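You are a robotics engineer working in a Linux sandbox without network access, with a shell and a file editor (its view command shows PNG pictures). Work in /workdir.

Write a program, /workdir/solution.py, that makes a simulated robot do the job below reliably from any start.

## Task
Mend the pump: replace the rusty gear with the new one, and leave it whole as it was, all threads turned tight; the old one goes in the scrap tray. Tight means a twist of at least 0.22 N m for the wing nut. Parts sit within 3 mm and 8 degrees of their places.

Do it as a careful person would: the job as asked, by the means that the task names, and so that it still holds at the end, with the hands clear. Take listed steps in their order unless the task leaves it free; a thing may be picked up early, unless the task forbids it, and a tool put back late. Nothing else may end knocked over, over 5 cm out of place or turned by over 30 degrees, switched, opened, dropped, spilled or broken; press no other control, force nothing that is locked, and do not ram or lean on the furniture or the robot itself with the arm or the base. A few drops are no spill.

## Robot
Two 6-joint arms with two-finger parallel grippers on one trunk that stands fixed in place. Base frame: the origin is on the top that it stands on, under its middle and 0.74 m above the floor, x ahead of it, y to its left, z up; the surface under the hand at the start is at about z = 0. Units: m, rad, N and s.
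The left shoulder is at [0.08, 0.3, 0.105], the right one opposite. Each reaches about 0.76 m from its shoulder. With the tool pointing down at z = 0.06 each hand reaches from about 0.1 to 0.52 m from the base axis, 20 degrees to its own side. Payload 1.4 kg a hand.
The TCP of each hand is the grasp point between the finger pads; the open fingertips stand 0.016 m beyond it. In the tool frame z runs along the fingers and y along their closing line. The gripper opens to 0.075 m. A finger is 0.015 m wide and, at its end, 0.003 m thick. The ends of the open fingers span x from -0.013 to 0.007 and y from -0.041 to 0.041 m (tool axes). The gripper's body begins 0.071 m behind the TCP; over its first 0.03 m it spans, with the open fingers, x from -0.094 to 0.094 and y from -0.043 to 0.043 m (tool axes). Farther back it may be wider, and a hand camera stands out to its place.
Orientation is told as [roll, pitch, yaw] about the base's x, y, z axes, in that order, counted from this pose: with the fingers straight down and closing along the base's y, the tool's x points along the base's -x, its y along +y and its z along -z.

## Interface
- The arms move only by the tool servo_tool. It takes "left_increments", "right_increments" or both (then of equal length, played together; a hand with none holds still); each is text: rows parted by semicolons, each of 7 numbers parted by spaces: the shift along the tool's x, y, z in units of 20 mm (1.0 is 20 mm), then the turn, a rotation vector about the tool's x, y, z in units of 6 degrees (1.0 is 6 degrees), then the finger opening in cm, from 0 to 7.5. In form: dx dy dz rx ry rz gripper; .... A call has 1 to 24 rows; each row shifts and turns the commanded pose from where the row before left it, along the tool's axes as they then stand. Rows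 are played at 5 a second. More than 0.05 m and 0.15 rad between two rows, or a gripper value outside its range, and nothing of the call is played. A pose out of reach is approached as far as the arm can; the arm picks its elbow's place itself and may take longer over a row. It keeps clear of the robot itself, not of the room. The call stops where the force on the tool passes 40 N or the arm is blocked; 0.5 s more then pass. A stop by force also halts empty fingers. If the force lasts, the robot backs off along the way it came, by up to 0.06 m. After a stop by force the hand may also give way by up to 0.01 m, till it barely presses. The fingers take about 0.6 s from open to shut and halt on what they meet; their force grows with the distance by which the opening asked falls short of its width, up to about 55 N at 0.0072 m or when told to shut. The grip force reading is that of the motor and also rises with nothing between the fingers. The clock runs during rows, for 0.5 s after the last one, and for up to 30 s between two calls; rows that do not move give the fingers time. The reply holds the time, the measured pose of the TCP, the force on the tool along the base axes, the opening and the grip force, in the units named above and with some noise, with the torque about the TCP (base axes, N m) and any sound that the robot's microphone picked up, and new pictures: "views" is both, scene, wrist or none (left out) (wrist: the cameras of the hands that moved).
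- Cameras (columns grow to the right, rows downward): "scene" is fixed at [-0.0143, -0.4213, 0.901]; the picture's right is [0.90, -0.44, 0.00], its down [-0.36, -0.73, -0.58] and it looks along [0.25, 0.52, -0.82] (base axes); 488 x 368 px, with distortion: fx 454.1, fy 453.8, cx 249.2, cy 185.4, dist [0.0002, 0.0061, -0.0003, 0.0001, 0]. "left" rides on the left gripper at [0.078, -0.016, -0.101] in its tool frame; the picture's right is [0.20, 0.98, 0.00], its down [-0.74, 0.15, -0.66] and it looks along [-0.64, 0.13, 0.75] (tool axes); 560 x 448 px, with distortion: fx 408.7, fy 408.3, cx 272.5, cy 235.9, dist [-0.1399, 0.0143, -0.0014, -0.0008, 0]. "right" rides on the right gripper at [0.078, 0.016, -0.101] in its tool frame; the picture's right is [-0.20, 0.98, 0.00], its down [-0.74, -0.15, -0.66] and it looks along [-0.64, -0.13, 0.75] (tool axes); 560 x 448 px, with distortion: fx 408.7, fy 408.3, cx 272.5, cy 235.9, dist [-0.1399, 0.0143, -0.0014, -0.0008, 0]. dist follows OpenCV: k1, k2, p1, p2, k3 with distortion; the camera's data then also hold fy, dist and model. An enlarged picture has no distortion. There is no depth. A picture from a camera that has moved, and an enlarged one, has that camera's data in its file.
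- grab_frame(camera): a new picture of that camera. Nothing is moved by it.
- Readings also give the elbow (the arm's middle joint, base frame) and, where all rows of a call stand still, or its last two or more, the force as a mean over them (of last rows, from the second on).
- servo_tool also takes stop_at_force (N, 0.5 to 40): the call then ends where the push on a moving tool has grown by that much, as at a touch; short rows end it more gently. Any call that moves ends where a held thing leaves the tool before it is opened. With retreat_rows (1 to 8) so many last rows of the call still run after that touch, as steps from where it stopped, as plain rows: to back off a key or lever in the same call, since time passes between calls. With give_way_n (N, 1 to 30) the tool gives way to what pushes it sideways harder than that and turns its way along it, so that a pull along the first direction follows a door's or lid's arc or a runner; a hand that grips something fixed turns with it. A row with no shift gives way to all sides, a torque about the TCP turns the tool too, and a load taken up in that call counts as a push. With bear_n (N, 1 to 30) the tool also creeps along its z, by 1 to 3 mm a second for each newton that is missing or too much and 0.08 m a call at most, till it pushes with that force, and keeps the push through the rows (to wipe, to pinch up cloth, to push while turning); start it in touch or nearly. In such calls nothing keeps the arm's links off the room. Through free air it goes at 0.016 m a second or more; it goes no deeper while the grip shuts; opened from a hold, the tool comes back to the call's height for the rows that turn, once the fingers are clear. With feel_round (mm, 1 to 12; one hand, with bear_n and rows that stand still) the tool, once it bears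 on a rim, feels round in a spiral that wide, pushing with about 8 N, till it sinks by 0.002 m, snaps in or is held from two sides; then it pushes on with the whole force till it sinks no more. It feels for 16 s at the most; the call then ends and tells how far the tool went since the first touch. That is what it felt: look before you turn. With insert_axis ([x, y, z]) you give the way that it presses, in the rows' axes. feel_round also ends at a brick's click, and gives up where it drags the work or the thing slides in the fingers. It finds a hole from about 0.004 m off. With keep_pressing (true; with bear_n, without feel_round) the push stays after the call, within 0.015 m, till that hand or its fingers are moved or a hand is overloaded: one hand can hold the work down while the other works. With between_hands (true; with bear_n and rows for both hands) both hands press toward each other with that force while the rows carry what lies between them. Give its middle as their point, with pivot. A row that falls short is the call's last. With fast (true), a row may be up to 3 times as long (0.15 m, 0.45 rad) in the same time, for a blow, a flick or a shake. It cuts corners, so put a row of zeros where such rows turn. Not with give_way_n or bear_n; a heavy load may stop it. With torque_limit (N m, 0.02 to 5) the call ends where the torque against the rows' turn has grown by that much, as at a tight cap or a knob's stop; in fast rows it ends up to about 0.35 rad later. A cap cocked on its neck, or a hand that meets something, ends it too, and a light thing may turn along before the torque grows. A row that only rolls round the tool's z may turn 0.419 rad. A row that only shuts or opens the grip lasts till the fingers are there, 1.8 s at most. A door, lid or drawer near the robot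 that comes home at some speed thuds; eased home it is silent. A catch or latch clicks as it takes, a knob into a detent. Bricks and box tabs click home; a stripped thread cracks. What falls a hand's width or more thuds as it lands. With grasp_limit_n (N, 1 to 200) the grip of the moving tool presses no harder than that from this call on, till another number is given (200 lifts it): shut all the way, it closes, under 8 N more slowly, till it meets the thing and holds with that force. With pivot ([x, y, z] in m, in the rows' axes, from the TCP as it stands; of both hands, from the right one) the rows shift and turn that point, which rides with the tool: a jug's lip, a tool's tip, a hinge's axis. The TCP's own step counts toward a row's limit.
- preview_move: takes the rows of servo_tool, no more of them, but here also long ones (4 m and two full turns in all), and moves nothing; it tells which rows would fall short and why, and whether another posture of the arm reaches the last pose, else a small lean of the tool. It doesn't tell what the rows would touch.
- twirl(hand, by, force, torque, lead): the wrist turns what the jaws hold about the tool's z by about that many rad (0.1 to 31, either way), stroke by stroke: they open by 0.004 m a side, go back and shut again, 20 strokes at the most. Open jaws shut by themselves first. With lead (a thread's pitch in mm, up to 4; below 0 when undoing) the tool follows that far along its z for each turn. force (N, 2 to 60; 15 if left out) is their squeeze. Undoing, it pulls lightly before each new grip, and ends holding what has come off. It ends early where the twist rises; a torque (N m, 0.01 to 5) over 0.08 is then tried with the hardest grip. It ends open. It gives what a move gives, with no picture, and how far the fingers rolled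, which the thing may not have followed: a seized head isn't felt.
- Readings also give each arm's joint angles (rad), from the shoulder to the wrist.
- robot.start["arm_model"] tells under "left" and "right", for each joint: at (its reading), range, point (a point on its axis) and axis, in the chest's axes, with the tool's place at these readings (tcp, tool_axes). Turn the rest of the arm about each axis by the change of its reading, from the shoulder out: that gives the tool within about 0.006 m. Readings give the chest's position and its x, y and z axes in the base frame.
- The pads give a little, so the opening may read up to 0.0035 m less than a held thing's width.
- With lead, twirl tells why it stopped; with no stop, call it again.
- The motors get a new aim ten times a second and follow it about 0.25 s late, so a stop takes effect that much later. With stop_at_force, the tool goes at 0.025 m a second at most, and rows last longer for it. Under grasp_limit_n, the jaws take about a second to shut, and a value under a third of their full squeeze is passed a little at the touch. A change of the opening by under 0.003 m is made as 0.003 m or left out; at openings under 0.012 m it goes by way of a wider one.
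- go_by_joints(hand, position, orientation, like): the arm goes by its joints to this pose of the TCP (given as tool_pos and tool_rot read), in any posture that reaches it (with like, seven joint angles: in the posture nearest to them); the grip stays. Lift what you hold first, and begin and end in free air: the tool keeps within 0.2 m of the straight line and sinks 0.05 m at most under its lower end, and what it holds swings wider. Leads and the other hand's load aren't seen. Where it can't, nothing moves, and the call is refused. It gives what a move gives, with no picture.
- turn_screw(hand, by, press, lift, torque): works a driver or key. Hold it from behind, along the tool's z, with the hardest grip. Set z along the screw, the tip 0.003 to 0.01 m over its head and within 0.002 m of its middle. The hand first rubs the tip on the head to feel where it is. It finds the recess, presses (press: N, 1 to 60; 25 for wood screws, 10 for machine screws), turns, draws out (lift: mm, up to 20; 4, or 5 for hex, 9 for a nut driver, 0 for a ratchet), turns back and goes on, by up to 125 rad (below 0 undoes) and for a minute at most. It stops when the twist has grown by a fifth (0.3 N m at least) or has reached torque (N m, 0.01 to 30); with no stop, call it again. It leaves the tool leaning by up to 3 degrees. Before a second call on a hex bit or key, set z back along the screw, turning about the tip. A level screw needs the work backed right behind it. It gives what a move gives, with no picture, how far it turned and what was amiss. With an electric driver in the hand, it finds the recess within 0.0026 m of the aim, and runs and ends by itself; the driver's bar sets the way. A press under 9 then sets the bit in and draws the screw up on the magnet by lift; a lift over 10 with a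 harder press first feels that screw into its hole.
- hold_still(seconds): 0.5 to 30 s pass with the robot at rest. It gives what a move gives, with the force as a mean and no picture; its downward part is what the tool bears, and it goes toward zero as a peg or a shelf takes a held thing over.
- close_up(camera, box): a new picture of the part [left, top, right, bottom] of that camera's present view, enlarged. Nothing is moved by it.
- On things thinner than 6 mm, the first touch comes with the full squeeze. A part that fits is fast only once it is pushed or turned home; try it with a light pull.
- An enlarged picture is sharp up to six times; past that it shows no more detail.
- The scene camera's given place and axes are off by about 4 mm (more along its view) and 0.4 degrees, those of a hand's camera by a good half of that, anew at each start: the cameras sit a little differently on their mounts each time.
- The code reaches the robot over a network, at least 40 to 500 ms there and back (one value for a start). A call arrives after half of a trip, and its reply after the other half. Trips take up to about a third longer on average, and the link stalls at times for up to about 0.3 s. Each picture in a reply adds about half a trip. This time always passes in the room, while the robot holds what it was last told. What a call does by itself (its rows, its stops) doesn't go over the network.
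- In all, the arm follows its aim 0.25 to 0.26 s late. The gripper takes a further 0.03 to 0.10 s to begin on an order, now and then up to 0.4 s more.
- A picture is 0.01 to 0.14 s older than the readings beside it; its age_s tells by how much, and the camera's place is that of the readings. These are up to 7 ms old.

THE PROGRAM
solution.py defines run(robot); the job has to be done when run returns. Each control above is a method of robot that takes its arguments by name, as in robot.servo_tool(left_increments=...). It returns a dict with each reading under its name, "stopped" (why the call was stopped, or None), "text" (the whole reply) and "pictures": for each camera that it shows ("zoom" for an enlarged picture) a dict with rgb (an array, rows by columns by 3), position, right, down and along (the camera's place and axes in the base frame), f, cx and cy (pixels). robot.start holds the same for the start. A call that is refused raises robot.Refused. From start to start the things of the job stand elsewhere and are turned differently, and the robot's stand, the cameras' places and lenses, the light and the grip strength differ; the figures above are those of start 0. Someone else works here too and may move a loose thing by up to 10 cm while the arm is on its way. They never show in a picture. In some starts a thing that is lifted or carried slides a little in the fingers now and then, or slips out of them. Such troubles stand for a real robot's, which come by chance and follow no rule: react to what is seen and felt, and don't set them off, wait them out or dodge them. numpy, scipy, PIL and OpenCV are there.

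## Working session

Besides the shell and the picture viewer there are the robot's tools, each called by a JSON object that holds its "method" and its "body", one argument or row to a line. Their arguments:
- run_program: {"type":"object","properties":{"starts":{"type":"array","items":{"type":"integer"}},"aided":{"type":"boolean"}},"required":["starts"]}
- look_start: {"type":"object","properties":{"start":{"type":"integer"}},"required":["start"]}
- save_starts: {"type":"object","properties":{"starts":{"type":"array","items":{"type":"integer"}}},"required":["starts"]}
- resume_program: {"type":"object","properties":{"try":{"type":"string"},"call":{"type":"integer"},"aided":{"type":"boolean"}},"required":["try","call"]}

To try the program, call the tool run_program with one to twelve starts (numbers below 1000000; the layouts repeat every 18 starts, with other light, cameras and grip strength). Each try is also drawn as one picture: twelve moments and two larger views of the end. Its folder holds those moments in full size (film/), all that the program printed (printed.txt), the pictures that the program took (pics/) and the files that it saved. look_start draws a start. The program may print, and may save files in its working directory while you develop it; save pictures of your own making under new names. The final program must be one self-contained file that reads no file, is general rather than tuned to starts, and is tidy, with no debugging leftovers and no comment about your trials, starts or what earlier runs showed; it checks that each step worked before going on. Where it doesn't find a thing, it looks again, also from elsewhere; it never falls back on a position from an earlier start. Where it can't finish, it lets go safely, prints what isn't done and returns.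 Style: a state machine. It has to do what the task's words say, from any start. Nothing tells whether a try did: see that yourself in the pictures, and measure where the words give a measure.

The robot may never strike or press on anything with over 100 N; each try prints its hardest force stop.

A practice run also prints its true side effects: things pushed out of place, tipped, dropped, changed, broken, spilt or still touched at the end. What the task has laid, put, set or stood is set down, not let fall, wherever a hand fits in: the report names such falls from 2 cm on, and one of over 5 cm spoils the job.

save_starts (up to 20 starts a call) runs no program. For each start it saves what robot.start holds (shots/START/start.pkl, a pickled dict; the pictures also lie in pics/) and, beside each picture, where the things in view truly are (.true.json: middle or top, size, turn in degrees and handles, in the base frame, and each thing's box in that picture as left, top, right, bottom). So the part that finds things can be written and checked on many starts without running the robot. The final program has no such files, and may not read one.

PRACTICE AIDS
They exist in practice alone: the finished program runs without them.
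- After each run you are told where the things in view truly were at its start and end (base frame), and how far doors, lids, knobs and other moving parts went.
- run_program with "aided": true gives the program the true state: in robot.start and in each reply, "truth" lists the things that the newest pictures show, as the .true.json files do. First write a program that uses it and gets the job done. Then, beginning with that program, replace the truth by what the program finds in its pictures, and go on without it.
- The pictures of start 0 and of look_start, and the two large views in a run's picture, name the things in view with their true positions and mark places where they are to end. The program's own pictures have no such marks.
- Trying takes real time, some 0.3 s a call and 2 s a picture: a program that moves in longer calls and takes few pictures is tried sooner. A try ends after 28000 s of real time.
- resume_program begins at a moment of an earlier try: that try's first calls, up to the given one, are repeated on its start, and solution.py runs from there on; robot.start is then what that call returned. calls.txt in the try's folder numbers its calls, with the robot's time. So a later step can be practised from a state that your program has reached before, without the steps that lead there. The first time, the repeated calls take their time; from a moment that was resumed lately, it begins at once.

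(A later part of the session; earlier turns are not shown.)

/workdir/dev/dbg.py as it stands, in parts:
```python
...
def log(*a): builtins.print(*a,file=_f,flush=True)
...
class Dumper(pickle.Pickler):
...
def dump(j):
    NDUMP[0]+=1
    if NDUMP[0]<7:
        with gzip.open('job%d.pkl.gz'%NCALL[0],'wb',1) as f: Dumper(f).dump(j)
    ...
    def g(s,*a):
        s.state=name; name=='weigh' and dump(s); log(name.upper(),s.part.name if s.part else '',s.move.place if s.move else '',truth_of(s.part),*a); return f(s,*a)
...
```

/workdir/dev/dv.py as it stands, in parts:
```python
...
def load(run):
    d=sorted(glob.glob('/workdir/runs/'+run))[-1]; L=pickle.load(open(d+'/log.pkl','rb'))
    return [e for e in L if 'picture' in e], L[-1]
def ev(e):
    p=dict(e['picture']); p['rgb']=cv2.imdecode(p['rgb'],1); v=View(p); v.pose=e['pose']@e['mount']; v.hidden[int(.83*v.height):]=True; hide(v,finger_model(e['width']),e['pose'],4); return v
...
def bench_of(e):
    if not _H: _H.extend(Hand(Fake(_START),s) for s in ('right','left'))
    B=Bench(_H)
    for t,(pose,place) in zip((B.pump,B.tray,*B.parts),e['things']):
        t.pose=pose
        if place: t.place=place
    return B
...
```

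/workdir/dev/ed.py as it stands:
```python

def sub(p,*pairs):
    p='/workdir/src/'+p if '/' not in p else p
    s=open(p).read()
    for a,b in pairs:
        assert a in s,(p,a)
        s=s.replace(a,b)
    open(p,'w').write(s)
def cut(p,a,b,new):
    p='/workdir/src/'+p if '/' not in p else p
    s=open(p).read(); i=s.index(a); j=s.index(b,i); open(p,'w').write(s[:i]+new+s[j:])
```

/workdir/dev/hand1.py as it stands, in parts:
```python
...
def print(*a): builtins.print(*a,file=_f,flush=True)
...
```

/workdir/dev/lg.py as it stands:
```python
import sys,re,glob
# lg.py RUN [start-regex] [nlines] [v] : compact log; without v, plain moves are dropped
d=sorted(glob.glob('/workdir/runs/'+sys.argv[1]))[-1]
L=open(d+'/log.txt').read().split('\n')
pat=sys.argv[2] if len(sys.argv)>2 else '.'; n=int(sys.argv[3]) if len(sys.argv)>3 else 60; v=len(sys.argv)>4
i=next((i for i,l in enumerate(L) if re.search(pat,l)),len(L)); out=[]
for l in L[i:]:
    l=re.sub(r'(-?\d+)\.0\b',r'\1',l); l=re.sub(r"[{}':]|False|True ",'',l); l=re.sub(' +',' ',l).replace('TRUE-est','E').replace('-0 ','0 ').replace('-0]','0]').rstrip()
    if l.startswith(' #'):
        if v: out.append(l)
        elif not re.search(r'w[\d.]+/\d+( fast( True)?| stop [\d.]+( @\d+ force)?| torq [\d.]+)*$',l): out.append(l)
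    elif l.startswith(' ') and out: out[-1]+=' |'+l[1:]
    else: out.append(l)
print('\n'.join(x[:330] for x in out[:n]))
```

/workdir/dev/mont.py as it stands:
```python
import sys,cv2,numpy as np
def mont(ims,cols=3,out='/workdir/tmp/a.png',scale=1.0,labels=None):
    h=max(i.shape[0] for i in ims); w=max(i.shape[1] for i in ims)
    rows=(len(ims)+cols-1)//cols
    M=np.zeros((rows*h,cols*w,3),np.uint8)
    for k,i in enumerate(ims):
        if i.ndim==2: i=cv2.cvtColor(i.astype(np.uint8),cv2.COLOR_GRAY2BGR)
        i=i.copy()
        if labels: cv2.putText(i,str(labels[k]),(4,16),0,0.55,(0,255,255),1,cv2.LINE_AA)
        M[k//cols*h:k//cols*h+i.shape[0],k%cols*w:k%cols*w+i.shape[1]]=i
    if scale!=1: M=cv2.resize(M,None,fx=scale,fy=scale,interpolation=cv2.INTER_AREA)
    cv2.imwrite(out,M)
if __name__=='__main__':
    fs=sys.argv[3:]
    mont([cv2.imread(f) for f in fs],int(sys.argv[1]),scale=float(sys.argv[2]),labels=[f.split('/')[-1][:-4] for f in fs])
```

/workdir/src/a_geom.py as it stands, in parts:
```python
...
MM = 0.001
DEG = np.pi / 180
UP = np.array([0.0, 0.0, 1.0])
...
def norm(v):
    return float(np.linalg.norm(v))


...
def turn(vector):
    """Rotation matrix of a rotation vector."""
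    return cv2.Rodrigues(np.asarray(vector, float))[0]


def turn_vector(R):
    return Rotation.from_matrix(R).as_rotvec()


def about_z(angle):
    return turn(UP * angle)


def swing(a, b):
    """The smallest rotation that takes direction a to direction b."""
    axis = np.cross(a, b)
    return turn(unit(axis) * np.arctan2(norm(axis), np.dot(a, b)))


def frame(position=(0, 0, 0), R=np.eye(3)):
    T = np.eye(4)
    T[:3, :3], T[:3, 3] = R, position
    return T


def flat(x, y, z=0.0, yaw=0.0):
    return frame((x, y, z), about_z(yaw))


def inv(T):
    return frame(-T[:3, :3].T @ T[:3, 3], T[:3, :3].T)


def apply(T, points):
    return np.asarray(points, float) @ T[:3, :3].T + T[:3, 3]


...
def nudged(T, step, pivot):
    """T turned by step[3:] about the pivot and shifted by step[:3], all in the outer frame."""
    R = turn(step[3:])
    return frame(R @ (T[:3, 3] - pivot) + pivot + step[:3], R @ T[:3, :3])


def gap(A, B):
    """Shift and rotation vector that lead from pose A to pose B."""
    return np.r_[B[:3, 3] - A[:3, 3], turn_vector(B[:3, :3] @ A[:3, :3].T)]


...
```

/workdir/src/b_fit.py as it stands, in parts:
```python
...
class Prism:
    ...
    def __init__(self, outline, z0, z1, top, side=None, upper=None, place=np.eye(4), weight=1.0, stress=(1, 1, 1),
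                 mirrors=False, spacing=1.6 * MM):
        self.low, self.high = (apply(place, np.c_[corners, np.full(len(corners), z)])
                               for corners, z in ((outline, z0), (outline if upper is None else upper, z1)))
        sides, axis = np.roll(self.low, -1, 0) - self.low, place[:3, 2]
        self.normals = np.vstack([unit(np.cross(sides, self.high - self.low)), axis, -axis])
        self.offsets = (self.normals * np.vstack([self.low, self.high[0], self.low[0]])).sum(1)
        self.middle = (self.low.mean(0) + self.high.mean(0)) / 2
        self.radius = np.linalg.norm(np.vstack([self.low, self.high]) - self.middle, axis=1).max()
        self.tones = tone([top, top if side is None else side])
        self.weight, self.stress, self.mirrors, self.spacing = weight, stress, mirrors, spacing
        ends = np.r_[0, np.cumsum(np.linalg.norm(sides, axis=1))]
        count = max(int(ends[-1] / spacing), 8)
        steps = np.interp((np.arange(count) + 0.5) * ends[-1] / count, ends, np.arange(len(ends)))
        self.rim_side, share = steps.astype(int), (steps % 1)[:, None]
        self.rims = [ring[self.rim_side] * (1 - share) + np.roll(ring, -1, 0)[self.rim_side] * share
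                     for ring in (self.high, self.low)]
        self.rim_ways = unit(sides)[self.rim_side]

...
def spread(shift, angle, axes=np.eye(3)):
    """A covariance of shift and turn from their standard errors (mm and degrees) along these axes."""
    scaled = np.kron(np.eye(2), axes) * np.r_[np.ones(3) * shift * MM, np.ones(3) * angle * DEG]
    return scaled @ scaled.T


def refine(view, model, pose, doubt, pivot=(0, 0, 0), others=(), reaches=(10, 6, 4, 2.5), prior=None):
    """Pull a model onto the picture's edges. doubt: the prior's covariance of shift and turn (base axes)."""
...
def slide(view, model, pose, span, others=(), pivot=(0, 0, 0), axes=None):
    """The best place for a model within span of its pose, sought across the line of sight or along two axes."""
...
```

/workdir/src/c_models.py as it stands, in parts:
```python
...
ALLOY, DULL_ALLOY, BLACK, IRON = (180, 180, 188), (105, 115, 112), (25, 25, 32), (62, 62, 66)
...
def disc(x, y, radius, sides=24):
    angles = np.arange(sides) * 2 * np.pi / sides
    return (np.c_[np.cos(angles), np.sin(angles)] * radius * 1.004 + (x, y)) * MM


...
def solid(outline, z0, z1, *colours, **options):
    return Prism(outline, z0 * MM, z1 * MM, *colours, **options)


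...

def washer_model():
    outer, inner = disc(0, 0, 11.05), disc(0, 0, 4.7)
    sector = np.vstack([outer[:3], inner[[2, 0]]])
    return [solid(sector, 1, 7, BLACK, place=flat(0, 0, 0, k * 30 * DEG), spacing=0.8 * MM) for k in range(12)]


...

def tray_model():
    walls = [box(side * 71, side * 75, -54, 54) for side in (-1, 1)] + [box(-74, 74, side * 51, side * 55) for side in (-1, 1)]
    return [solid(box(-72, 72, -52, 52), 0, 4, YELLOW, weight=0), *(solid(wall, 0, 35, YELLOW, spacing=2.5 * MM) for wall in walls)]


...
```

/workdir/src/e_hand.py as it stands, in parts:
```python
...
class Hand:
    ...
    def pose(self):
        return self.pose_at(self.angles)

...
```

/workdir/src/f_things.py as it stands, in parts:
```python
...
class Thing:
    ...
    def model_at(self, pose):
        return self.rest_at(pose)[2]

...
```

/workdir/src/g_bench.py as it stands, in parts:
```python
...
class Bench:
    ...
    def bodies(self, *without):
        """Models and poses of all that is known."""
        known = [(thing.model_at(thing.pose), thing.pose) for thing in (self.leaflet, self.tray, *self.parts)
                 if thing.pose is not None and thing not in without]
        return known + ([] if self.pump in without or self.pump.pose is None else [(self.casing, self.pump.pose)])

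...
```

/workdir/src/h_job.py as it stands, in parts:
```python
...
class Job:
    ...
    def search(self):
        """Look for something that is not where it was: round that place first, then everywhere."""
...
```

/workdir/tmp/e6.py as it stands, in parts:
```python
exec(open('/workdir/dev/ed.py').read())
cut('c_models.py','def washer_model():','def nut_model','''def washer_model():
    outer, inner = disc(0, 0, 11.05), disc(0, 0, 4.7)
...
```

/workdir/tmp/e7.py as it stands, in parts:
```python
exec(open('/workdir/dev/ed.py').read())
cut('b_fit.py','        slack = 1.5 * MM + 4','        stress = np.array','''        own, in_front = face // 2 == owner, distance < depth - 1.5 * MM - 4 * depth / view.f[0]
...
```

View /workdir/tmp/a.png

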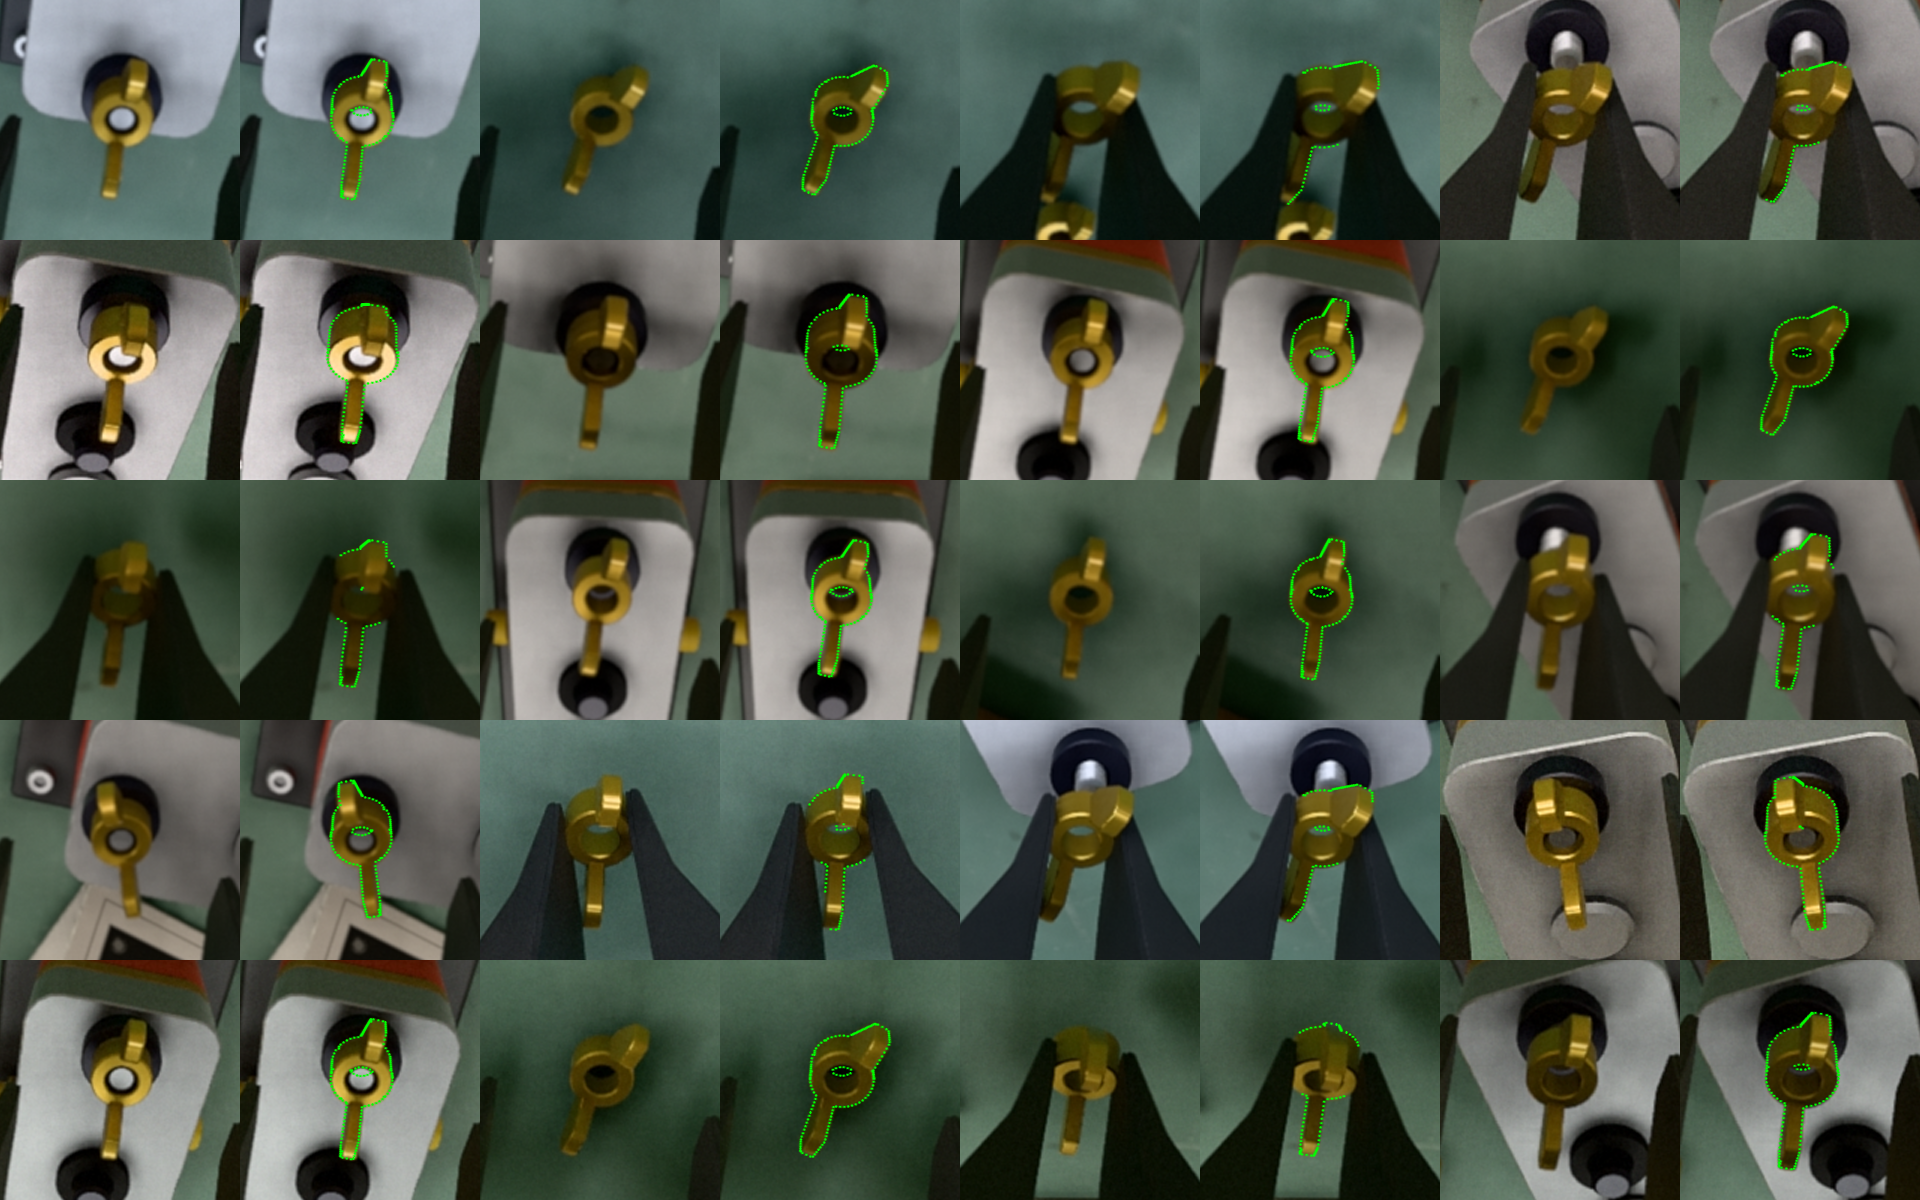

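```bash
cd /workdir && cat > tmp/e8.py <<'EOF'
exec(open('/workdir/dev/ed.py').read())
cut('c_models.py','def washer_model():','def tray_model','''def ring(outer, inner, *rest, **options):
    sector = np.vstack([disc(0, 0, outer)[:3], disc(0, 0, inner)[[2, 0]]])
    return [solid(sector, *rest, place=flat(0, 0, 0, k * 30 * DEG), **options) for k in range(12)]


def washer_model():
    return ring(11.05, 4.7, 1, 7, BLACK, spacing=0.8 * MM)


def nut_model():
    wing, brass = np.array([(8, 0.2), (18.6, 12.8), (18.4, 18.9), (11.8, 20.1), (6.7, 8.4)]) * MM, (150, 118, 35)
    fine = dict(spacing=MM, stress=(0.6, 1.2, 1.2))
    return ring(8, 3.8, 0.5, 9.1, brass, **fine) + [
        solid(wing, -1.75, 1.75, brass, place=frame(R=about_z(yaw) @ turn((np.pi / 2, 0, 0))), **fine) for yaw in (0, np.pi)]


''')
sub('c_models.py',("for ring in","for ring in")) if 0 else None
EOF
python3 tmp/e8.py; grep -n "ring" src/*.py | grep -v "bearing\|spring\|string" ; cat > tmp/ih.py <<'EOF'
exec(open('/workdir/dev/dv.py').read())
NAMES={'washer':'thick washer','cover':'pump cover'}
def fits(v,B,part,pose,hp,hold):
    axes=hp[:3,:3]; grip=inv(pose)@hp
    model, others, pivot = part.model_at(pose), B.bodies(part), apply(grip, hold.touch)
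    spin = spread(0, (0, 0, 6 * part.spins), pose[:3, :3])
    snug = max((refine(v, model, pose @ flat(0, 0, 0, angle * DEG), spread((1, 0.4, 1), (0.5, 0.8, 0.5), axes) + spin,
                       pivot, others, (6, 4, 2.5, 2.5)) for angle in ((0, -14, 14) if part.spins else (0,))), key=lambda fit: fit.score)
    start, _ = slide(v, model, snug.pose, 10 * MM, others, pivot, axes.T[[0, 2]])
    loose = refine(v, model, start, spread((4, 0.4, 4), (0.5, 8, 0.5), axes) + spin, pivot, others, (10,6,4,2.5,2.5), prior=snug.pose)
    return snug,loose
res=collections.defaultdict(list); rng=np.random.default_rng(1)
for k in ((54,55,58,60),(66,67,71))[int(sys.argv[1])]:
  L,last=load('015_start%d'%k)
  for e in L:
    if e['part'] is not None and e['fits'] and e['state'] in('lift','set_down','insert'):
        v=ev(e); B=bench_of(e); w=B.parts[e['part']]; p=e['fits'][-1][1]; hp=e['pose']
        t=[t for t in e['truth'] if t['name']==NAMES.get(w.name,w.name)]
        if not t or w.place!='hand': continue
        t=min(t,key=lambda t:norm(t['centre']-p[:3,3]))
        if t['tilt']>1: continue
        c=apply(hp,w.holds[0].touch); p=nudged(p,np.r_[0,0,0,turn_vector(swing(p[:3,2],UP))],c)
        s,l=fits(v,B,w,p,hp,w.holds[0])
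        def rel(T): g=gap(inv(hp)@p,inv(hp)@T); return [g[0]/MM,g[2]/MM,g[4]/DEG]
        q=nudged(p,np.r_[hp[:3,:3]@(rng.uniform(-3,3)*MM,0,rng.uniform(-4,0)*MM),hp[:3,1]*rng.choice([-8,8])*DEG],c)
        s2,l2=fits(v,B,w,q,hp,w.holds[0])
        res[w.name].append([s.score,l.score,*rel(s.pose),*rel(l.pose),s2.score,l2.score,*rel(l2.pose)])
pickle.dump(dict(res),open('tmp/ih%s.pkl'%sys.argv[1],'wb'))
EOF
cat > tmp/ihs.py <<'EOF'
import pickle,numpy as np
np.set_printoptions(precision=2,suppress=True,linewidth=200)
A=[pickle.load(open('/workdir/tmp/ih%d.pkl'%i,'rb')) for i in (0,1)]
print('snug loose | snug x z tilt | loose x z tilt | slid: snug loose x z tilt | gain, gain slid')
for n in A[0]:
    r=np.array(A[0][n]+A[1].get(n,[])); r=np.c_[r,r[:,1]-r[:,0],r[:,9]-r[:,8]]; print(n,len(r)); print(np.percentile(r,[0,20,50,80,100],axis=0))
EOF
(python3 tmp/ih.py 0 & python3 tmp/ih.py 1; wait); python3 tmp/ihs.py
```

```text
src/b_fit.py:79:        self.rims = [ring[self.rim_side] * (1 - share) + np.roll(ring, -1, 0)[self.rim_side] * share
src/b_fit.py:80:                     for ring in (self.high, self.low)]
src/c_models.py:40:        rings = [(z, box(x0, x1, side * (opening / MM / 2 + y0), side * (opening / MM / 2 + y1)))
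src/c_models.py:42:        for (z1, upper), (z0, lower), weight, spacing in zip(rings, rings[1:], (1, 1, 0), (0.5, 1.5, 9)):
src/c_models.py:54:    view.hidden |= cv2.dilate(mask, cv2.getStructuringElement(cv2.MORPH_ELLIPSE, (2 * margin + 1,) * 2)) > 0
src/c_models.py:99:def ring(outer, inner, *rest, **options):
src/c_models.py:105:    return ring(11.05, 4.7, 1, 7, BLACK, spacing=0.8 * MM)
src/c_models.py:111:    return ring(8, 3.8, 0.5, 9.1, brass, **fine) + [
src/f_things.py:16:    return cv2.dilate(grid.astype(np.float32), cv2.getStructuringElement(cv2.MORPH_ELLIPSE, (size, size)))
src/g_bench.py:99:            rings = np.linspace(low, high, int(norm((high - low).mean(0)[:2]) / (8 * MM)) + 2)
src/g_bench.py:100:            solids += [np.vstack(pair) for pair in zip(rings, rings[1:])]
src/g_bench.py:210:        """The least awkward move that brings a part to a place or, where none does, nearer to it by way of the table."""
src/h_job.py:290:        """Bring the open hand over the part, looking at it on the way."""
src/h_job.py:346:        """Bring the part over where it is to go."""
snug loose | snug x z tilt | loose x z tilt | slid: snug loose x z tilt | gain, gain slid
wing nut 42
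[[ 0.6   0.6  -0.85 -0.41 -0.2  -2.21 -0.71 -2.39  0.24  0.53 -2.31 -3.06 -5.23 -0.01 -0.01]
 [ 0.63  0.63 -0.39 -0.27 -0.07 -0.76 -0.33 -0.83  0.4   0.63 -0.5  -1.58 -0.61  0.    0.07]
 [ 0.65  0.66 -0.23 -0.16  0.04 -0.46  0.05 -0.08  0.51  0.65  0.39 -0.89  1.    0.01  0.13]
 [ 0.67  0.68 -0.04 -0.02  0.12 -0.    0.55  1.4   0.58  0.67  0.98  0.04  2.81  0.02  0.23]
 [ 0.69  0.71  0.39  0.39  0.26  0.6   2.32  2.48  0.7   0.69  1.75  2.39  8.66  0.04  0.41]]
washer 38
[[ 0.63  0.63 -0.76 -0.67 -0.3  -2.01 -2.96 -2.37 -0.04  0.63 -1.77 -3.1  -3.95 -0.    0.03]
 [ 0.74  0.75 -0.47 -0.52 -0.14 -0.76 -1.5  -0.97  0.39  0.75 -0.2  -1.63 -0.99  0.    0.12]
 [ 0.79  0.79 -0.14 -0.36 -0.06  0.19 -0.87 -0.35  0.52  0.79  0.32 -0.95  0.29  0.    0.26]
 [ 0.81  0.81  0.15 -0.08 -0.02  0.72  0.17  0.41  0.66  0.81  0.74 -0.03  0.72  0.    0.41]
 [ 0.84  0.84  0.68  0.24  0.13  1.56  1.73  1.84  0.76  0.84  1.8   1.26  2.16  0.03  0.81]]
cover 23
[[  0.43   0.43  -0.19  -0.16  -1.09  -0.23  -0.2   -1.14   0.03   0.2   -9.22  -7.52 -10.02  -0.    -0.03]
 [  0.53   0.53  -0.11  -0.04  -0.56  -0.14  -0.05  -0.6    0.08   0.24  -6.31  -3.36  -5.94  -0.     0.09]
 [  0.64   0.64  -0.06   0.    -0.35  -0.06   0.    -0.36   0.15   0.35  -2.34  -2.54  -0.48   0.     0.17]
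 [  0.68   0.68   0.02   0.04  -0.09   0.02   0.08  -0.1    0.33   0.53  -0.17  -0.02   5.56   0.     0.26]
 [  0.7    0.7    0.07   0.14   0.29   0.11   0.16   0.31   0.38   0.65   1.14   0.99   7.45   0.     0.48]]
wear plate 21
[[ 0.35  0.35 -0.46 -0.08 -1.17 -0.5  -0.05 -1.24  0.08  0.17 -6.85 -4.98 -9.99 -0.01  0.02]
 [ 0.38  0.38 -0.15 -0.03 -0.77 -0.15  0.01 -0.86  0.1   0.23 -1.49 -2.61 -0.47 -0.    0.07]
 [ 0.48  0.48 -0.09  0.01 -0.29 -0.11  0.06 -0.31  0.18  0.37 -0.18  0.11  0.29  0.    0.26]
 [ 0.55  0.54  0.01  0.07  0.26  0.02  0.14  0.28  0.2   0.5   0.07  0.77  6.55  0.    0.31]
 [ 0.58  0.58  0.07  0.42  0.7   0.11  0.48  0.78  0.24  0.58  1.96  3.53  8.34  0.01  0.39]]
rusty gear 5
[[ 0.44  0.46 -0.94  0.18 -0.55 -1.78  0.1  -1.96  0.17  0.46 -1.81 -0.16 -1.95  0.    0.16]
 [ 0.45  0.46 -0.82  0.27 -0.49 -1.63  0.33 -1.67  0.21  0.46 -1.74  0.2  -1.75  0.01  0.19]
 [ 0.46  0.48 -0.69  0.37 -0.45 -1.58  0.62 -1.14  0.22  0.48 -1.62  0.5  -1.6   0.01  0.24]
 [ 0.49  0.5  -0.6   0.47 -0.35 -1.35  1.16 -1.    0.28  0.5  -1.41  0.79 -1.35  0.02  0.31]
 [ 0.53  0.54 -0.53  0.65 -0.18 -0.98  2.12 -0.48  0.34  0.54 -0.98  1.86 -1.24  0.02  0.32]]
new gear 12
[[ 0.35  0.35 -0.12 -0.14 -0.1  -1.12 -1.46 -1.86  0.11  0.15 -1.94 -5.97 -3.63 -0.    0.02]
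 [ 0.43  0.43  0.11 -0.12 -0.04 -0.06 -1.09 -1.02  0.23  0.4   1.36 -2.99  0.86  0.    0.04]
 [ 0.44  0.45  0.14 -0.1  -0.01  0.55 -0.93 -0.18  0.41  0.45  2.41 -1.87  1.67  0.    0.05]
 [ 0.51  0.52  0.17 -0.06  0.02  0.89 -0.57  0.51  0.47  0.52  2.91 -1.44  2.24  0.01  0.15]
 [ 0.62  0.64  0.28 -0.05  0.2   1.24  0.07  0.82  0.51  0.63  3.46 -0.79  2.94  0.02  0.24]]
```

```bash
cd /workdir && python3 dev/lg.py 015_start54 'APPROACH wear plate' 24 v | cut -c1-250; grep -il "slid\|slip" runs/*/printed.txt runs/*/calls.txt; for d in runs/015*; do echo $d; grep -h inhand $d/log.txt | awk '{gsub(/[\[\]]/,""); if ($6>1.8||$6<-1.8||$4>2.5||$4<-2.5) print}' | cut -c1-120; done
```

```text
APPROACH wear plate table E[0 0 -0.1] dy0 tilt0/0
 #176 l t509 n29 [234.5 114.3 96.1] y-89.4 t0.2 lag[-9.1 1.6 -6.7] F[0.3 -0.8 1.9] Tz-0.03 w75/75 |sight 0.52/485 [0 -0.6 -0.5 -0.1 -0.3 -0.1] |spot wear plate 0.56/293 [0 0.4 0.2 -0.1 0 0]
TAKE wear plate table E[0 0 -0.1] dy0 tilt0/0
 #177 l t510 n1 [244.1 111.9 101.2] y-89.6 t0.4 lag[0.5 -0.8 -1.7] F[-1.8 1.5 -1.3] Tz0.04 w75/75
 #178 l t511 n1 [243.9 111.3 103.6] y-89.9 t0.3 lag[0.3 -1.4 0.7] F[-1.6 1.6 -1.3] Tz-0.03 w75/75
 #179 l t512 n1 [243.7 112.7 102.4] y-89.7 t0.5 lag[0.1 0 -0.5] F[0.1 -1.2 1.5] Tz0.02 w75/75
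 #180 l t516 n13 [244.4 112.9 74] y-89.7 t0.4 lag[0.7 0.2 1.1] F[-0.4 -0.4 1.7] Tz-0.01 w75/75 stop 8 |sight 0.50/495 [0.6 0.5 -0.1 0 0 0.1] |spot wear plate 0.52/287 [0 0.5 0.1 -0.2 0.1 -0.1]
 #182 l t517 n1 [243.1 112.6 71.6] y-90.1 t0.3 lag[-0.5 0 -1.2] F[1.7 -1 0.5] Tz0.00 w75/75
 #183 l t518 n1 [243.1 112.5 72.1] y-89.8 t0.2 lag[-0.5 -0.1 -0.8] F[0.5 -0.9 -0.6] Tz-0.07 w75/75
 #184 l t519 n1 [243.9 112.6 72.3] y-89.7 t0.1 lag[0.2 0 -0.5] F[0.3 -0.2 -1.9] Tz0.01 w75/75
 #185 l t521 n2 [243.6 112.3 72.7] y-89.8 t0.3 lag[0 -0.3 -0.1] F[0 -0.6 0.7] Tz-0.01 w55.9/49
LIFT wear plate table E[0 0 -0.1] dy0 tilt0/0
 #186 l t526 n17 [245.1 108.6 136.5] y-89.6 t0.9 lag[1.6 -3.7 2.7] F[-0.9 1.3 -7.7] Tz0.01 w55.9/49 |inhand 0.38/325 0.39/322 [0 0.1 0 0 -0.3 0.1] E[1.4 -1.2 -0.8] dy0 tilt1/1
CARRY wear plate table E[1.4 -1.2 -0.8] dy0 tilt1/1
 #188 l t535 n33 [167.8 524.9 52.5] y65.7 t0.8 lag[7.7 4.6 5.7] F[-1.1 -0.4 -3] Tz0.00 w55.9/49
SET_DOWN wear plate table E[0.3 -1.3 -4.8] dy0 tilt1/1 |inhand 0.59/329 0.59/329 [0 0.1 4.1 0.1 0.3 0.1] E[0.3 -1.5 -0.8] dy0 tilt1/1
 #189 l t536 n1 [162.3 520.6 45.3] y66 t0.2 lag[1.9 0.4 -1.5] F[2.6 2.8 -6] Tz0.07 w55.9/49
 #190 l t537 n1 [161.1 519.9 45.9] y65.6 t0.5 lag[0.8 -0.3 -0.8] F[1 3.3 -5] Tz0.00 w55.9/49
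 #191 l t541 n15 [160.7 518.3 22.4] y65.3 t0.7 lag[0.3 -2 3.6] F[0.6 -0.3 1.9] Tz0.00 w55.9/49 stop 4 @13 force
 #192 l t542 n4 [160.5 518.3 22.4] y65.5 t0.7 lag[0.1 -2 3.6] F[0.6 -0.8 -1.1] Tz0.03 w55.9/49 stop 8 @2 force
RELEASE wear plate table E[0.8 -2.9 -0.7] dy0 tilt0/0
 #193 l t543 n1 [160.4 518.4 22.4] y65.5 t0.8 lag[0.1 -1.8 0] F[1.2 2.2 1.7] Tz0.02 w55.9/49
 #194 l t544 n2 [159.9 518.1 21.9] y65.5 t0.7 lag[-0.4 -2.1 -0.5] F[0.9 1.7 0] Tz0.00 w75/75
 #195 l t546 n4 [159.7 517.9 45.6] y65.6 t0.7 lag[-0.6 -2.3 -1.8] F[-0.1 0.1 -1.5] Tz0.00 w75/75 |spot wear plate 0.62/346 [-0.8 0 1 0.3 0.3 0]
runs/015_start54
    inhand 0.59/329 0.59/329 -0.0 0.1 4.1 0.1 0.3 0.1 TRUE-est0.3 -1.5 -0.8 dy-0 tilt1/1
runs/015_start55
    inhand 0.06/132 0.30/114 -3.3 -0.0 -0.1 -0.2 -1.4 15.4 TRUE-est-0.9 -1.9 1.4 dy-0 tilt1/1
runs/015_start56
runs/015_start58
    inhand 0.42/74 0.51/76 -0.7 0.2 2.0 -0.0 4.2 -0.0 TRUE-est-2.7 1.1 3.2 dy-0 tilt0/5
runs/015_start60
runs/015_start66
runs/015_start67
runs/015_start71
    inhand 0.38/77 0.48/81 -2.1 0.1 2.2 0.0 5.9 0.0 TRUE-est0.9 -1.3 3.3 dy-0 tilt1/6
```

```bash
cd /workdir && for k in 58 66 71; do python3 - $k <<'EOF'
import sys,re
L=open('/workdir/runs/015_start%s/log.txt'%sys.argv[1]).read().split('\n')
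on=False; out=[]
for l in L:
    if l.startswith('TIGHTEN'): on=True; out=[]
    elif on and l.startswith('RELEASE'): on=False; print(sys.argv[1],' '.join(out[-22:]),l[-50:])
    elif on and l.startswith(' #'):
        m=re.search(r' y(-?[\d.]+) .*Tz(-?[\d.]+) w([\d.]+)',l)
        if float(m[3])<20 and ' n13' not in l: out.append('%.0f:%s%s'%(float(m[1]),m[2],'!'*('@' in l)))
EOF
done; python3 dev/lg.py 015_start58 'TIGHTEN' 70 v | tail -42 | cut -c1-200
```

```text
58 -103:0.05 76:-0.01 -103:0.06 76:-0.03 -103:0.06 76:-0.04 -103:0.07 76:-0.03 -103:0.12 76:-0.03 -103:0.06 76:0.01 46:-0.04! 45:0.18 42:0.20 39:0.22 36:0.21 33:0.31 31:0.29 28:0.33 25:0.40 22:0.45  wing nut tight TRUE-est[0.0 0.0 1.1] dy25 tilt0/0
58 -124:0.08 55:-0.03 -124:0.06 55:-0.01 -124:0.03 55:0.02 -124:0.07 56:0.03 -124:0.05 56:-0.01 -124:0.10 55:-0.01 27:-0.10! 26:0.11 24:0.18 21:0.22 18:0.25 15:0.30 12:0.30 10:0.32 7:0.40 4:0.46  wing nut tight TRUE-est[0.0 0.0 1.1] dy25 tilt0/0
66 52:-0.03 -127:0.05 52:0.00 -127:0.07 52:0.04 -128:0.08 52:0.01 -127:0.04 52:0.03 -128:0.06 52:-0.03 -127:0.06 52:-0.05 20:-0.07! 19:0.16 16:0.15 13:0.20 11:0.23 8:0.28 5:0.34 2:0.33 -0:0.42  wing nut tight TRUE-est[0.0 0.0 1.1] dy25 tilt0/0
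66 -140:0.06 39:-0.02 -140:0.03 40:0.04 -140:0.06 39:-0.05 -140:0.04 39:0.02 -140:0.08 39:0.04 -78:-0.08! -80:0.12 -83:0.20 -86:0.19 -88:0.20 -91:0.20 -94:0.18 -97:0.24 -100:0.23 -103:0.29 -106:0.25 -108:0.41 wing nut tight TRUE-est[0.0 -0.0 1.1] dy23 tilt0/0
71 -126:0.06 54:-0.06 -126:0.07 54:-0.02 -125:0.10 54:-0.01 -126:0.08 54:-0.04 -126:0.02 54:-0.01 -126:0.06 54:-0.02 21:-0.12! 20:0.10 17:0.17 14:0.19 11:0.23 8:0.25 6:0.36 3:0.36 0:0.38 -3:0.47  wing nut tight TRUE-est[0.0 0.0 1.1] dy27 tilt0/0
71 38:-0.07 -142:0.01 38:-0.02 -141:0.07 38:-0.04 -142:0.08 38:-0.02 -141:0.06 38:-0.05 -142:0.06 38:-0.04 -141:0.06 38:0.05 -72:-0.01! -72:0.18 -75:0.23 -78:0.24 -80:0.25 -84:0.33 -86:0.30 -89:0.40 -92:0.43 wing nut tight TRUE-est[0.0 -0.0 1.1] dy25 tilt0/0
 #410 l t923 n4 [336.5 228.2 111.1] y41.9 t0.3 lag[-2 -1.5 0.2] F[-1.4 -0.6 -0.5] Tz0.20 w14.4/9 head pan, tilt [0.12, 1.03]
 #411 l t924 n4 [336.3 227.6 111] y39 t0.3 lag[-2.2 -2.1 0.1] F[-2.6 0.9 0.2] Tz0.22 w14.4/9 head pan, tilt [0.12, 1.03]
 #412 l t926 n4 [336.1 227.8 111] y36.4 t0.3 lag[-2.4 -1.9 0.2] F[-0.6 0.1 1] Tz0.21 w14.4/9 head pan, tilt [0.12, 1.03]
 #413 l t927 n4 [336.2 228.1 111] y33.3 t0.3 lag[-2.3 -1.6 0.2] F[-3.5 -0.9 0.2] Tz0.31 w14.4/9 head pan, tilt [0.12, 1.03]
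 #414 l t929 n4 [336 228 111.1] y30.8 t0.2 lag[-2.5 -1.7 0.3] F[-2.2 1.2 1.3] Tz0.29 w14.4/9 head pan, tilt [0.12, 1.03]
 #415 l t930 n4 [335.8 227.9 111] y27.6 t0.1 lag[-2.6 -1.8 0.2] F[-2.8 0.8 -0.3] Tz0.33 w14.8/9 head pan, tilt [0.12, 1.03]
 #416 l t931 n4 [335.5 228.1 110.9] y25.1 t0.2 lag[-3 -1.6 0.1] F[-4.6 -0.2 -0.6] Tz0.40 w14.8/9 head pan, tilt [0.12, 1.03]
 #417 l t933 n4 [335.4 228.2 110.8] y22.3 t0.1 lag[-3.1 -1.5 0.1] F[-3.3 1.5 0.3] Tz0.45 w14.8/9 head pan, tilt [0.12, 1.03]
RELEASE wing nut tight E[0 0 1.1] dy25 tilt0/0
 #418 l t934 n1 [335.5 228.5 110.8] y22 t0.3 lag[-3 -1.2 0] F[-4.8 -1.4 0.5] Tz0.54 w14.8/9 head pan, tilt [0.12, 1.03]
 #419 l t935 n2 [338.3 230 111] y19.7 t0.5 lag[-0.2 0.3 0.2] F[-1.2 0 0.1] Tz0.01 w47.6/48 head pan, tilt [0.12, 1.03]
 #420 l t936 n4 [337.8 227.9 137] y19.3 t0.6 lag[-0.7 -1.8 -2.8] F[-0.3 0.2 -0.7] Tz-0.01 w47.6/48 head pan, tilt [0.12, 1.03] |sight 0.56/420 [0.5 0 0.8 -0.3 0.2 0.2] |spot wing nut 0.58/159 [0.2 -0.
CHOOSE wing nut tight E[0 0 0.9] dy-1 tilt0/0
APPROACH wing nut pump E[0.7 2.8 -0.4] dy0 tilt0/0
 #421 l t942 n19 [258.6 36.1 101.5] y-68.6 t0.9 lag[0.9 -2.6 -1.1] F[-0.1 -1.2 0.6] Tz0.00 w47.6/48 head pan, tilt [0.12, 1.03] |spot wing nut 0.60/157 [1.7 0.3 0.1 -0.1 0 -0.3]
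 #422 l t943 n3 [262.1 38.2 47.5] y-68.8 t0.9 lag[2.3 -0.7 -0.5] F[0.1 0 0.9] Tz0.00 w47.6/48 head pan, tilt [0.12, 1.03] |spot wing nut 0.60/154 [-0.5 -0.2 -0.3 0 0 0.3]
TAKE wing nut pump E[-0.6 2.7 0.2] dy0 tilt0/0
 #423 l t944 n1 [260 38.9 47.2] y-69.3 t0.1 lag[0.7 0.2 -0.6] F[-2 1.6 -1] Tz0.03 w47.6/48 head pan, tilt [0.12, 1.03]
 #424 l t947 n12 [259.7 39.5 19.4] y-69.4 t0.2 lag[0.5 0.8 1.7] F[-0.5 -0.2 0.7] Tz0.00 w47.6/48 stop 8 head pan, tilt [0.12, 1.03]
 #425 l t948 n1 [258.6 39 17.2] y-69.5 t0.2 lag[-0.6 0.3 -0.5] F[0.5 -0.7 3.6] Tz0.01 w47.6/48 head pan, tilt [0.12, 1.03] |spot wing nut 0.49/155 [-1.3 -0.6 0.4 0 0 -0.1]
 #427 l t949 n1 [258.1 38.5 17.6] y-69.7 t0.1 lag[0.2 0.4 -0.8] F[2.3 -1.7 1.6] Tz0.03 w47.6/48 head pan, tilt [0.12, 1.03]
 #428 l t950 n1 [258.5 38.9 17.6] y-69.4 t0.1 lag[0.6 0.8 -0.8] F[3.1 -1.4 0.9] Tz-0.03 w47.6/48 head pan, tilt [0.12, 1.03]
 #429 l t951 n1 [257.6 38.1 17.8] y-69.4 t0.1 lag[-0.3 0 -0.6] F[0.3 0.1 -0.4] Tz-0.01 w47.6/48 head pan, tilt [0.12, 1.03]
 #430 l t952 n2 [257.2 36 18.9] y-69.6 t0.2 lag[-0.7 -2.1 0.5] F[1.5 -0.4 1.1] Tz-0.04 w14.8/9 head pan, tilt [0.12, 1.03]
LIFT wing nut pump E[-0.2 3.3 -0.5] dy0 tilt0/0
 #431 l t954 n7 [256.7 34.8 41.5] y-69.4 t0.2 lag[-1.8 -1.7 -2.4] F[-0.1 -0.2 -1.3] Tz-0.03 w14.8/9 head pan, tilt [0.12, 1.03] |inhand 0.07/131 0.37/119 [-0.1 0.1 0 0.1 0 0] E[1.5 3.1 -1.2] dy1 tilt0
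CARRY wing nut pump E[1.5 3.1 -1.2] dy1 tilt0/0
 #433 l t962 n27 [334.3 105 130] y55 t0.3 lag[-4 -2 -0.4] F[2.6 -0.8 0.2] Tz0.01 w14.8/9 head pan, tilt [0.12, 1.03]
INSERT wing nut pump E[-1 0 1.3] dy0 tilt1/0 |sight 0.53/513 [0.1 0.3 -0.1 -0.1 -0.1 0] |inhand 0.03/133 0.40/120 [0.1 0 0.1 0 -0.2 -0.2] E[-1 -0.1 1.5] dy0 tilt1/0
 #434 l t963 n1 [338.8 107.5 128.4] y55.2 t0.1 lag[0.4 0.4 0.9] F[-2.8 0.2 -1.4] Tz0.06 w14.8/9 head pan, tilt [0.12, 1.03]
 #435 l t964 n1 [339.3 106 127.3] y55 t0.2 lag[0.9 -1.1 -0.2] F[-0.8 0.5 -0.8] Tz0.00 w14.8/9 head pan, tilt [0.12, 1.03]
 #436 l t965 n1 [338.6 107.1 126.7] y54.7 t0.2 lag[0.2 0 -0.8] F[2.9 -1.4 1.6] Tz0.00 w14.8/9 head pan, tilt [0.12, 1.03]
 #437 l t966 n1 [338.4 107.2 126.9] y54.7 t0.2 lag[0 0.1 -0.6] F[-1 0.3 -1.7] Tz0.01 w14.8/9 head pan, tilt [0.12, 1.03] |sight 0.53/480 [-0.3 -0.1 -0.1 -0.2 0 -0.1] |inhand 0.07/120 0.42/123 [0 0.1 0
 #439 l t967 n1 [338.7 108 128] y55.4 t0.5 lag[0.1 0.9 0.6] F[-2.5 1.9 -1.4] Tz-0.05 w14.8/9 head pan, tilt [0.12, 1.03]
 #440 l t968 n1 [338.5 107.3 127.7] y55.6 t0.5 lag[-0.1 0.2 0.3] F[1.6 -1.2 0.6] Tz-0.02 w14.8/9 head pan, tilt [0.12, 1.03]
START_THREAD wing nut pump E[-0.9 -0.2 1.6] dy1 tilt0/0
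 #441 l t970 n6 [338.9 107 117.9] y55.7 t0.3 lag[0.3 -0.1 1.5] F[-0.6 1 -0.4] Tz0.02 w14.8/9 stop 4 @6 force head pan, tilt [0.12, 1.03]
 #442 l t971 n1 [339.1 107 117.5] y55.7 t0.5 lag[0.5 -0.1 3.5] F[0 0.9 2.5] Tz0.00 w14.8/9 stop 8 head pan, tilt [0.12, 1.03]
 #443 l t976 n24 [336.1 103.8 117.4] y-123.9 t0.3 lag[0 -0.5 4.4] F[1.9 -1.7 7.1] Tz0.08 w14.8/9 head pan, tilt [0.12, 1.03]
 #444 l t977 n1 [336.4 104.3 118.2] y-124 t0.2 lag[0.3 0 0.8] F[-3.3 2.9 -6.3] Tz0.06 w14.8/9 head pan, tilt [0.12, 1.03]
 #445 l t978 n4 [336.1 103.5 118] y-124.3 t0.2 lag[0 -0.8 1.5] F[3.9 -3.4 2.2] Tz0.05 w14.8/9 stop 4 @2 force head pan, tilt [0.12, 1.03]
 #446 l t979 n5 [336.2 103.8 117.9] y-124.3 t0.2 lag[0.1 -0.5 1.4] F[2.2 -1.7 1.4] Tz0.01 w14.8/9 stop 8 @3 force head pan, tilt [0.12, 1.03]
```

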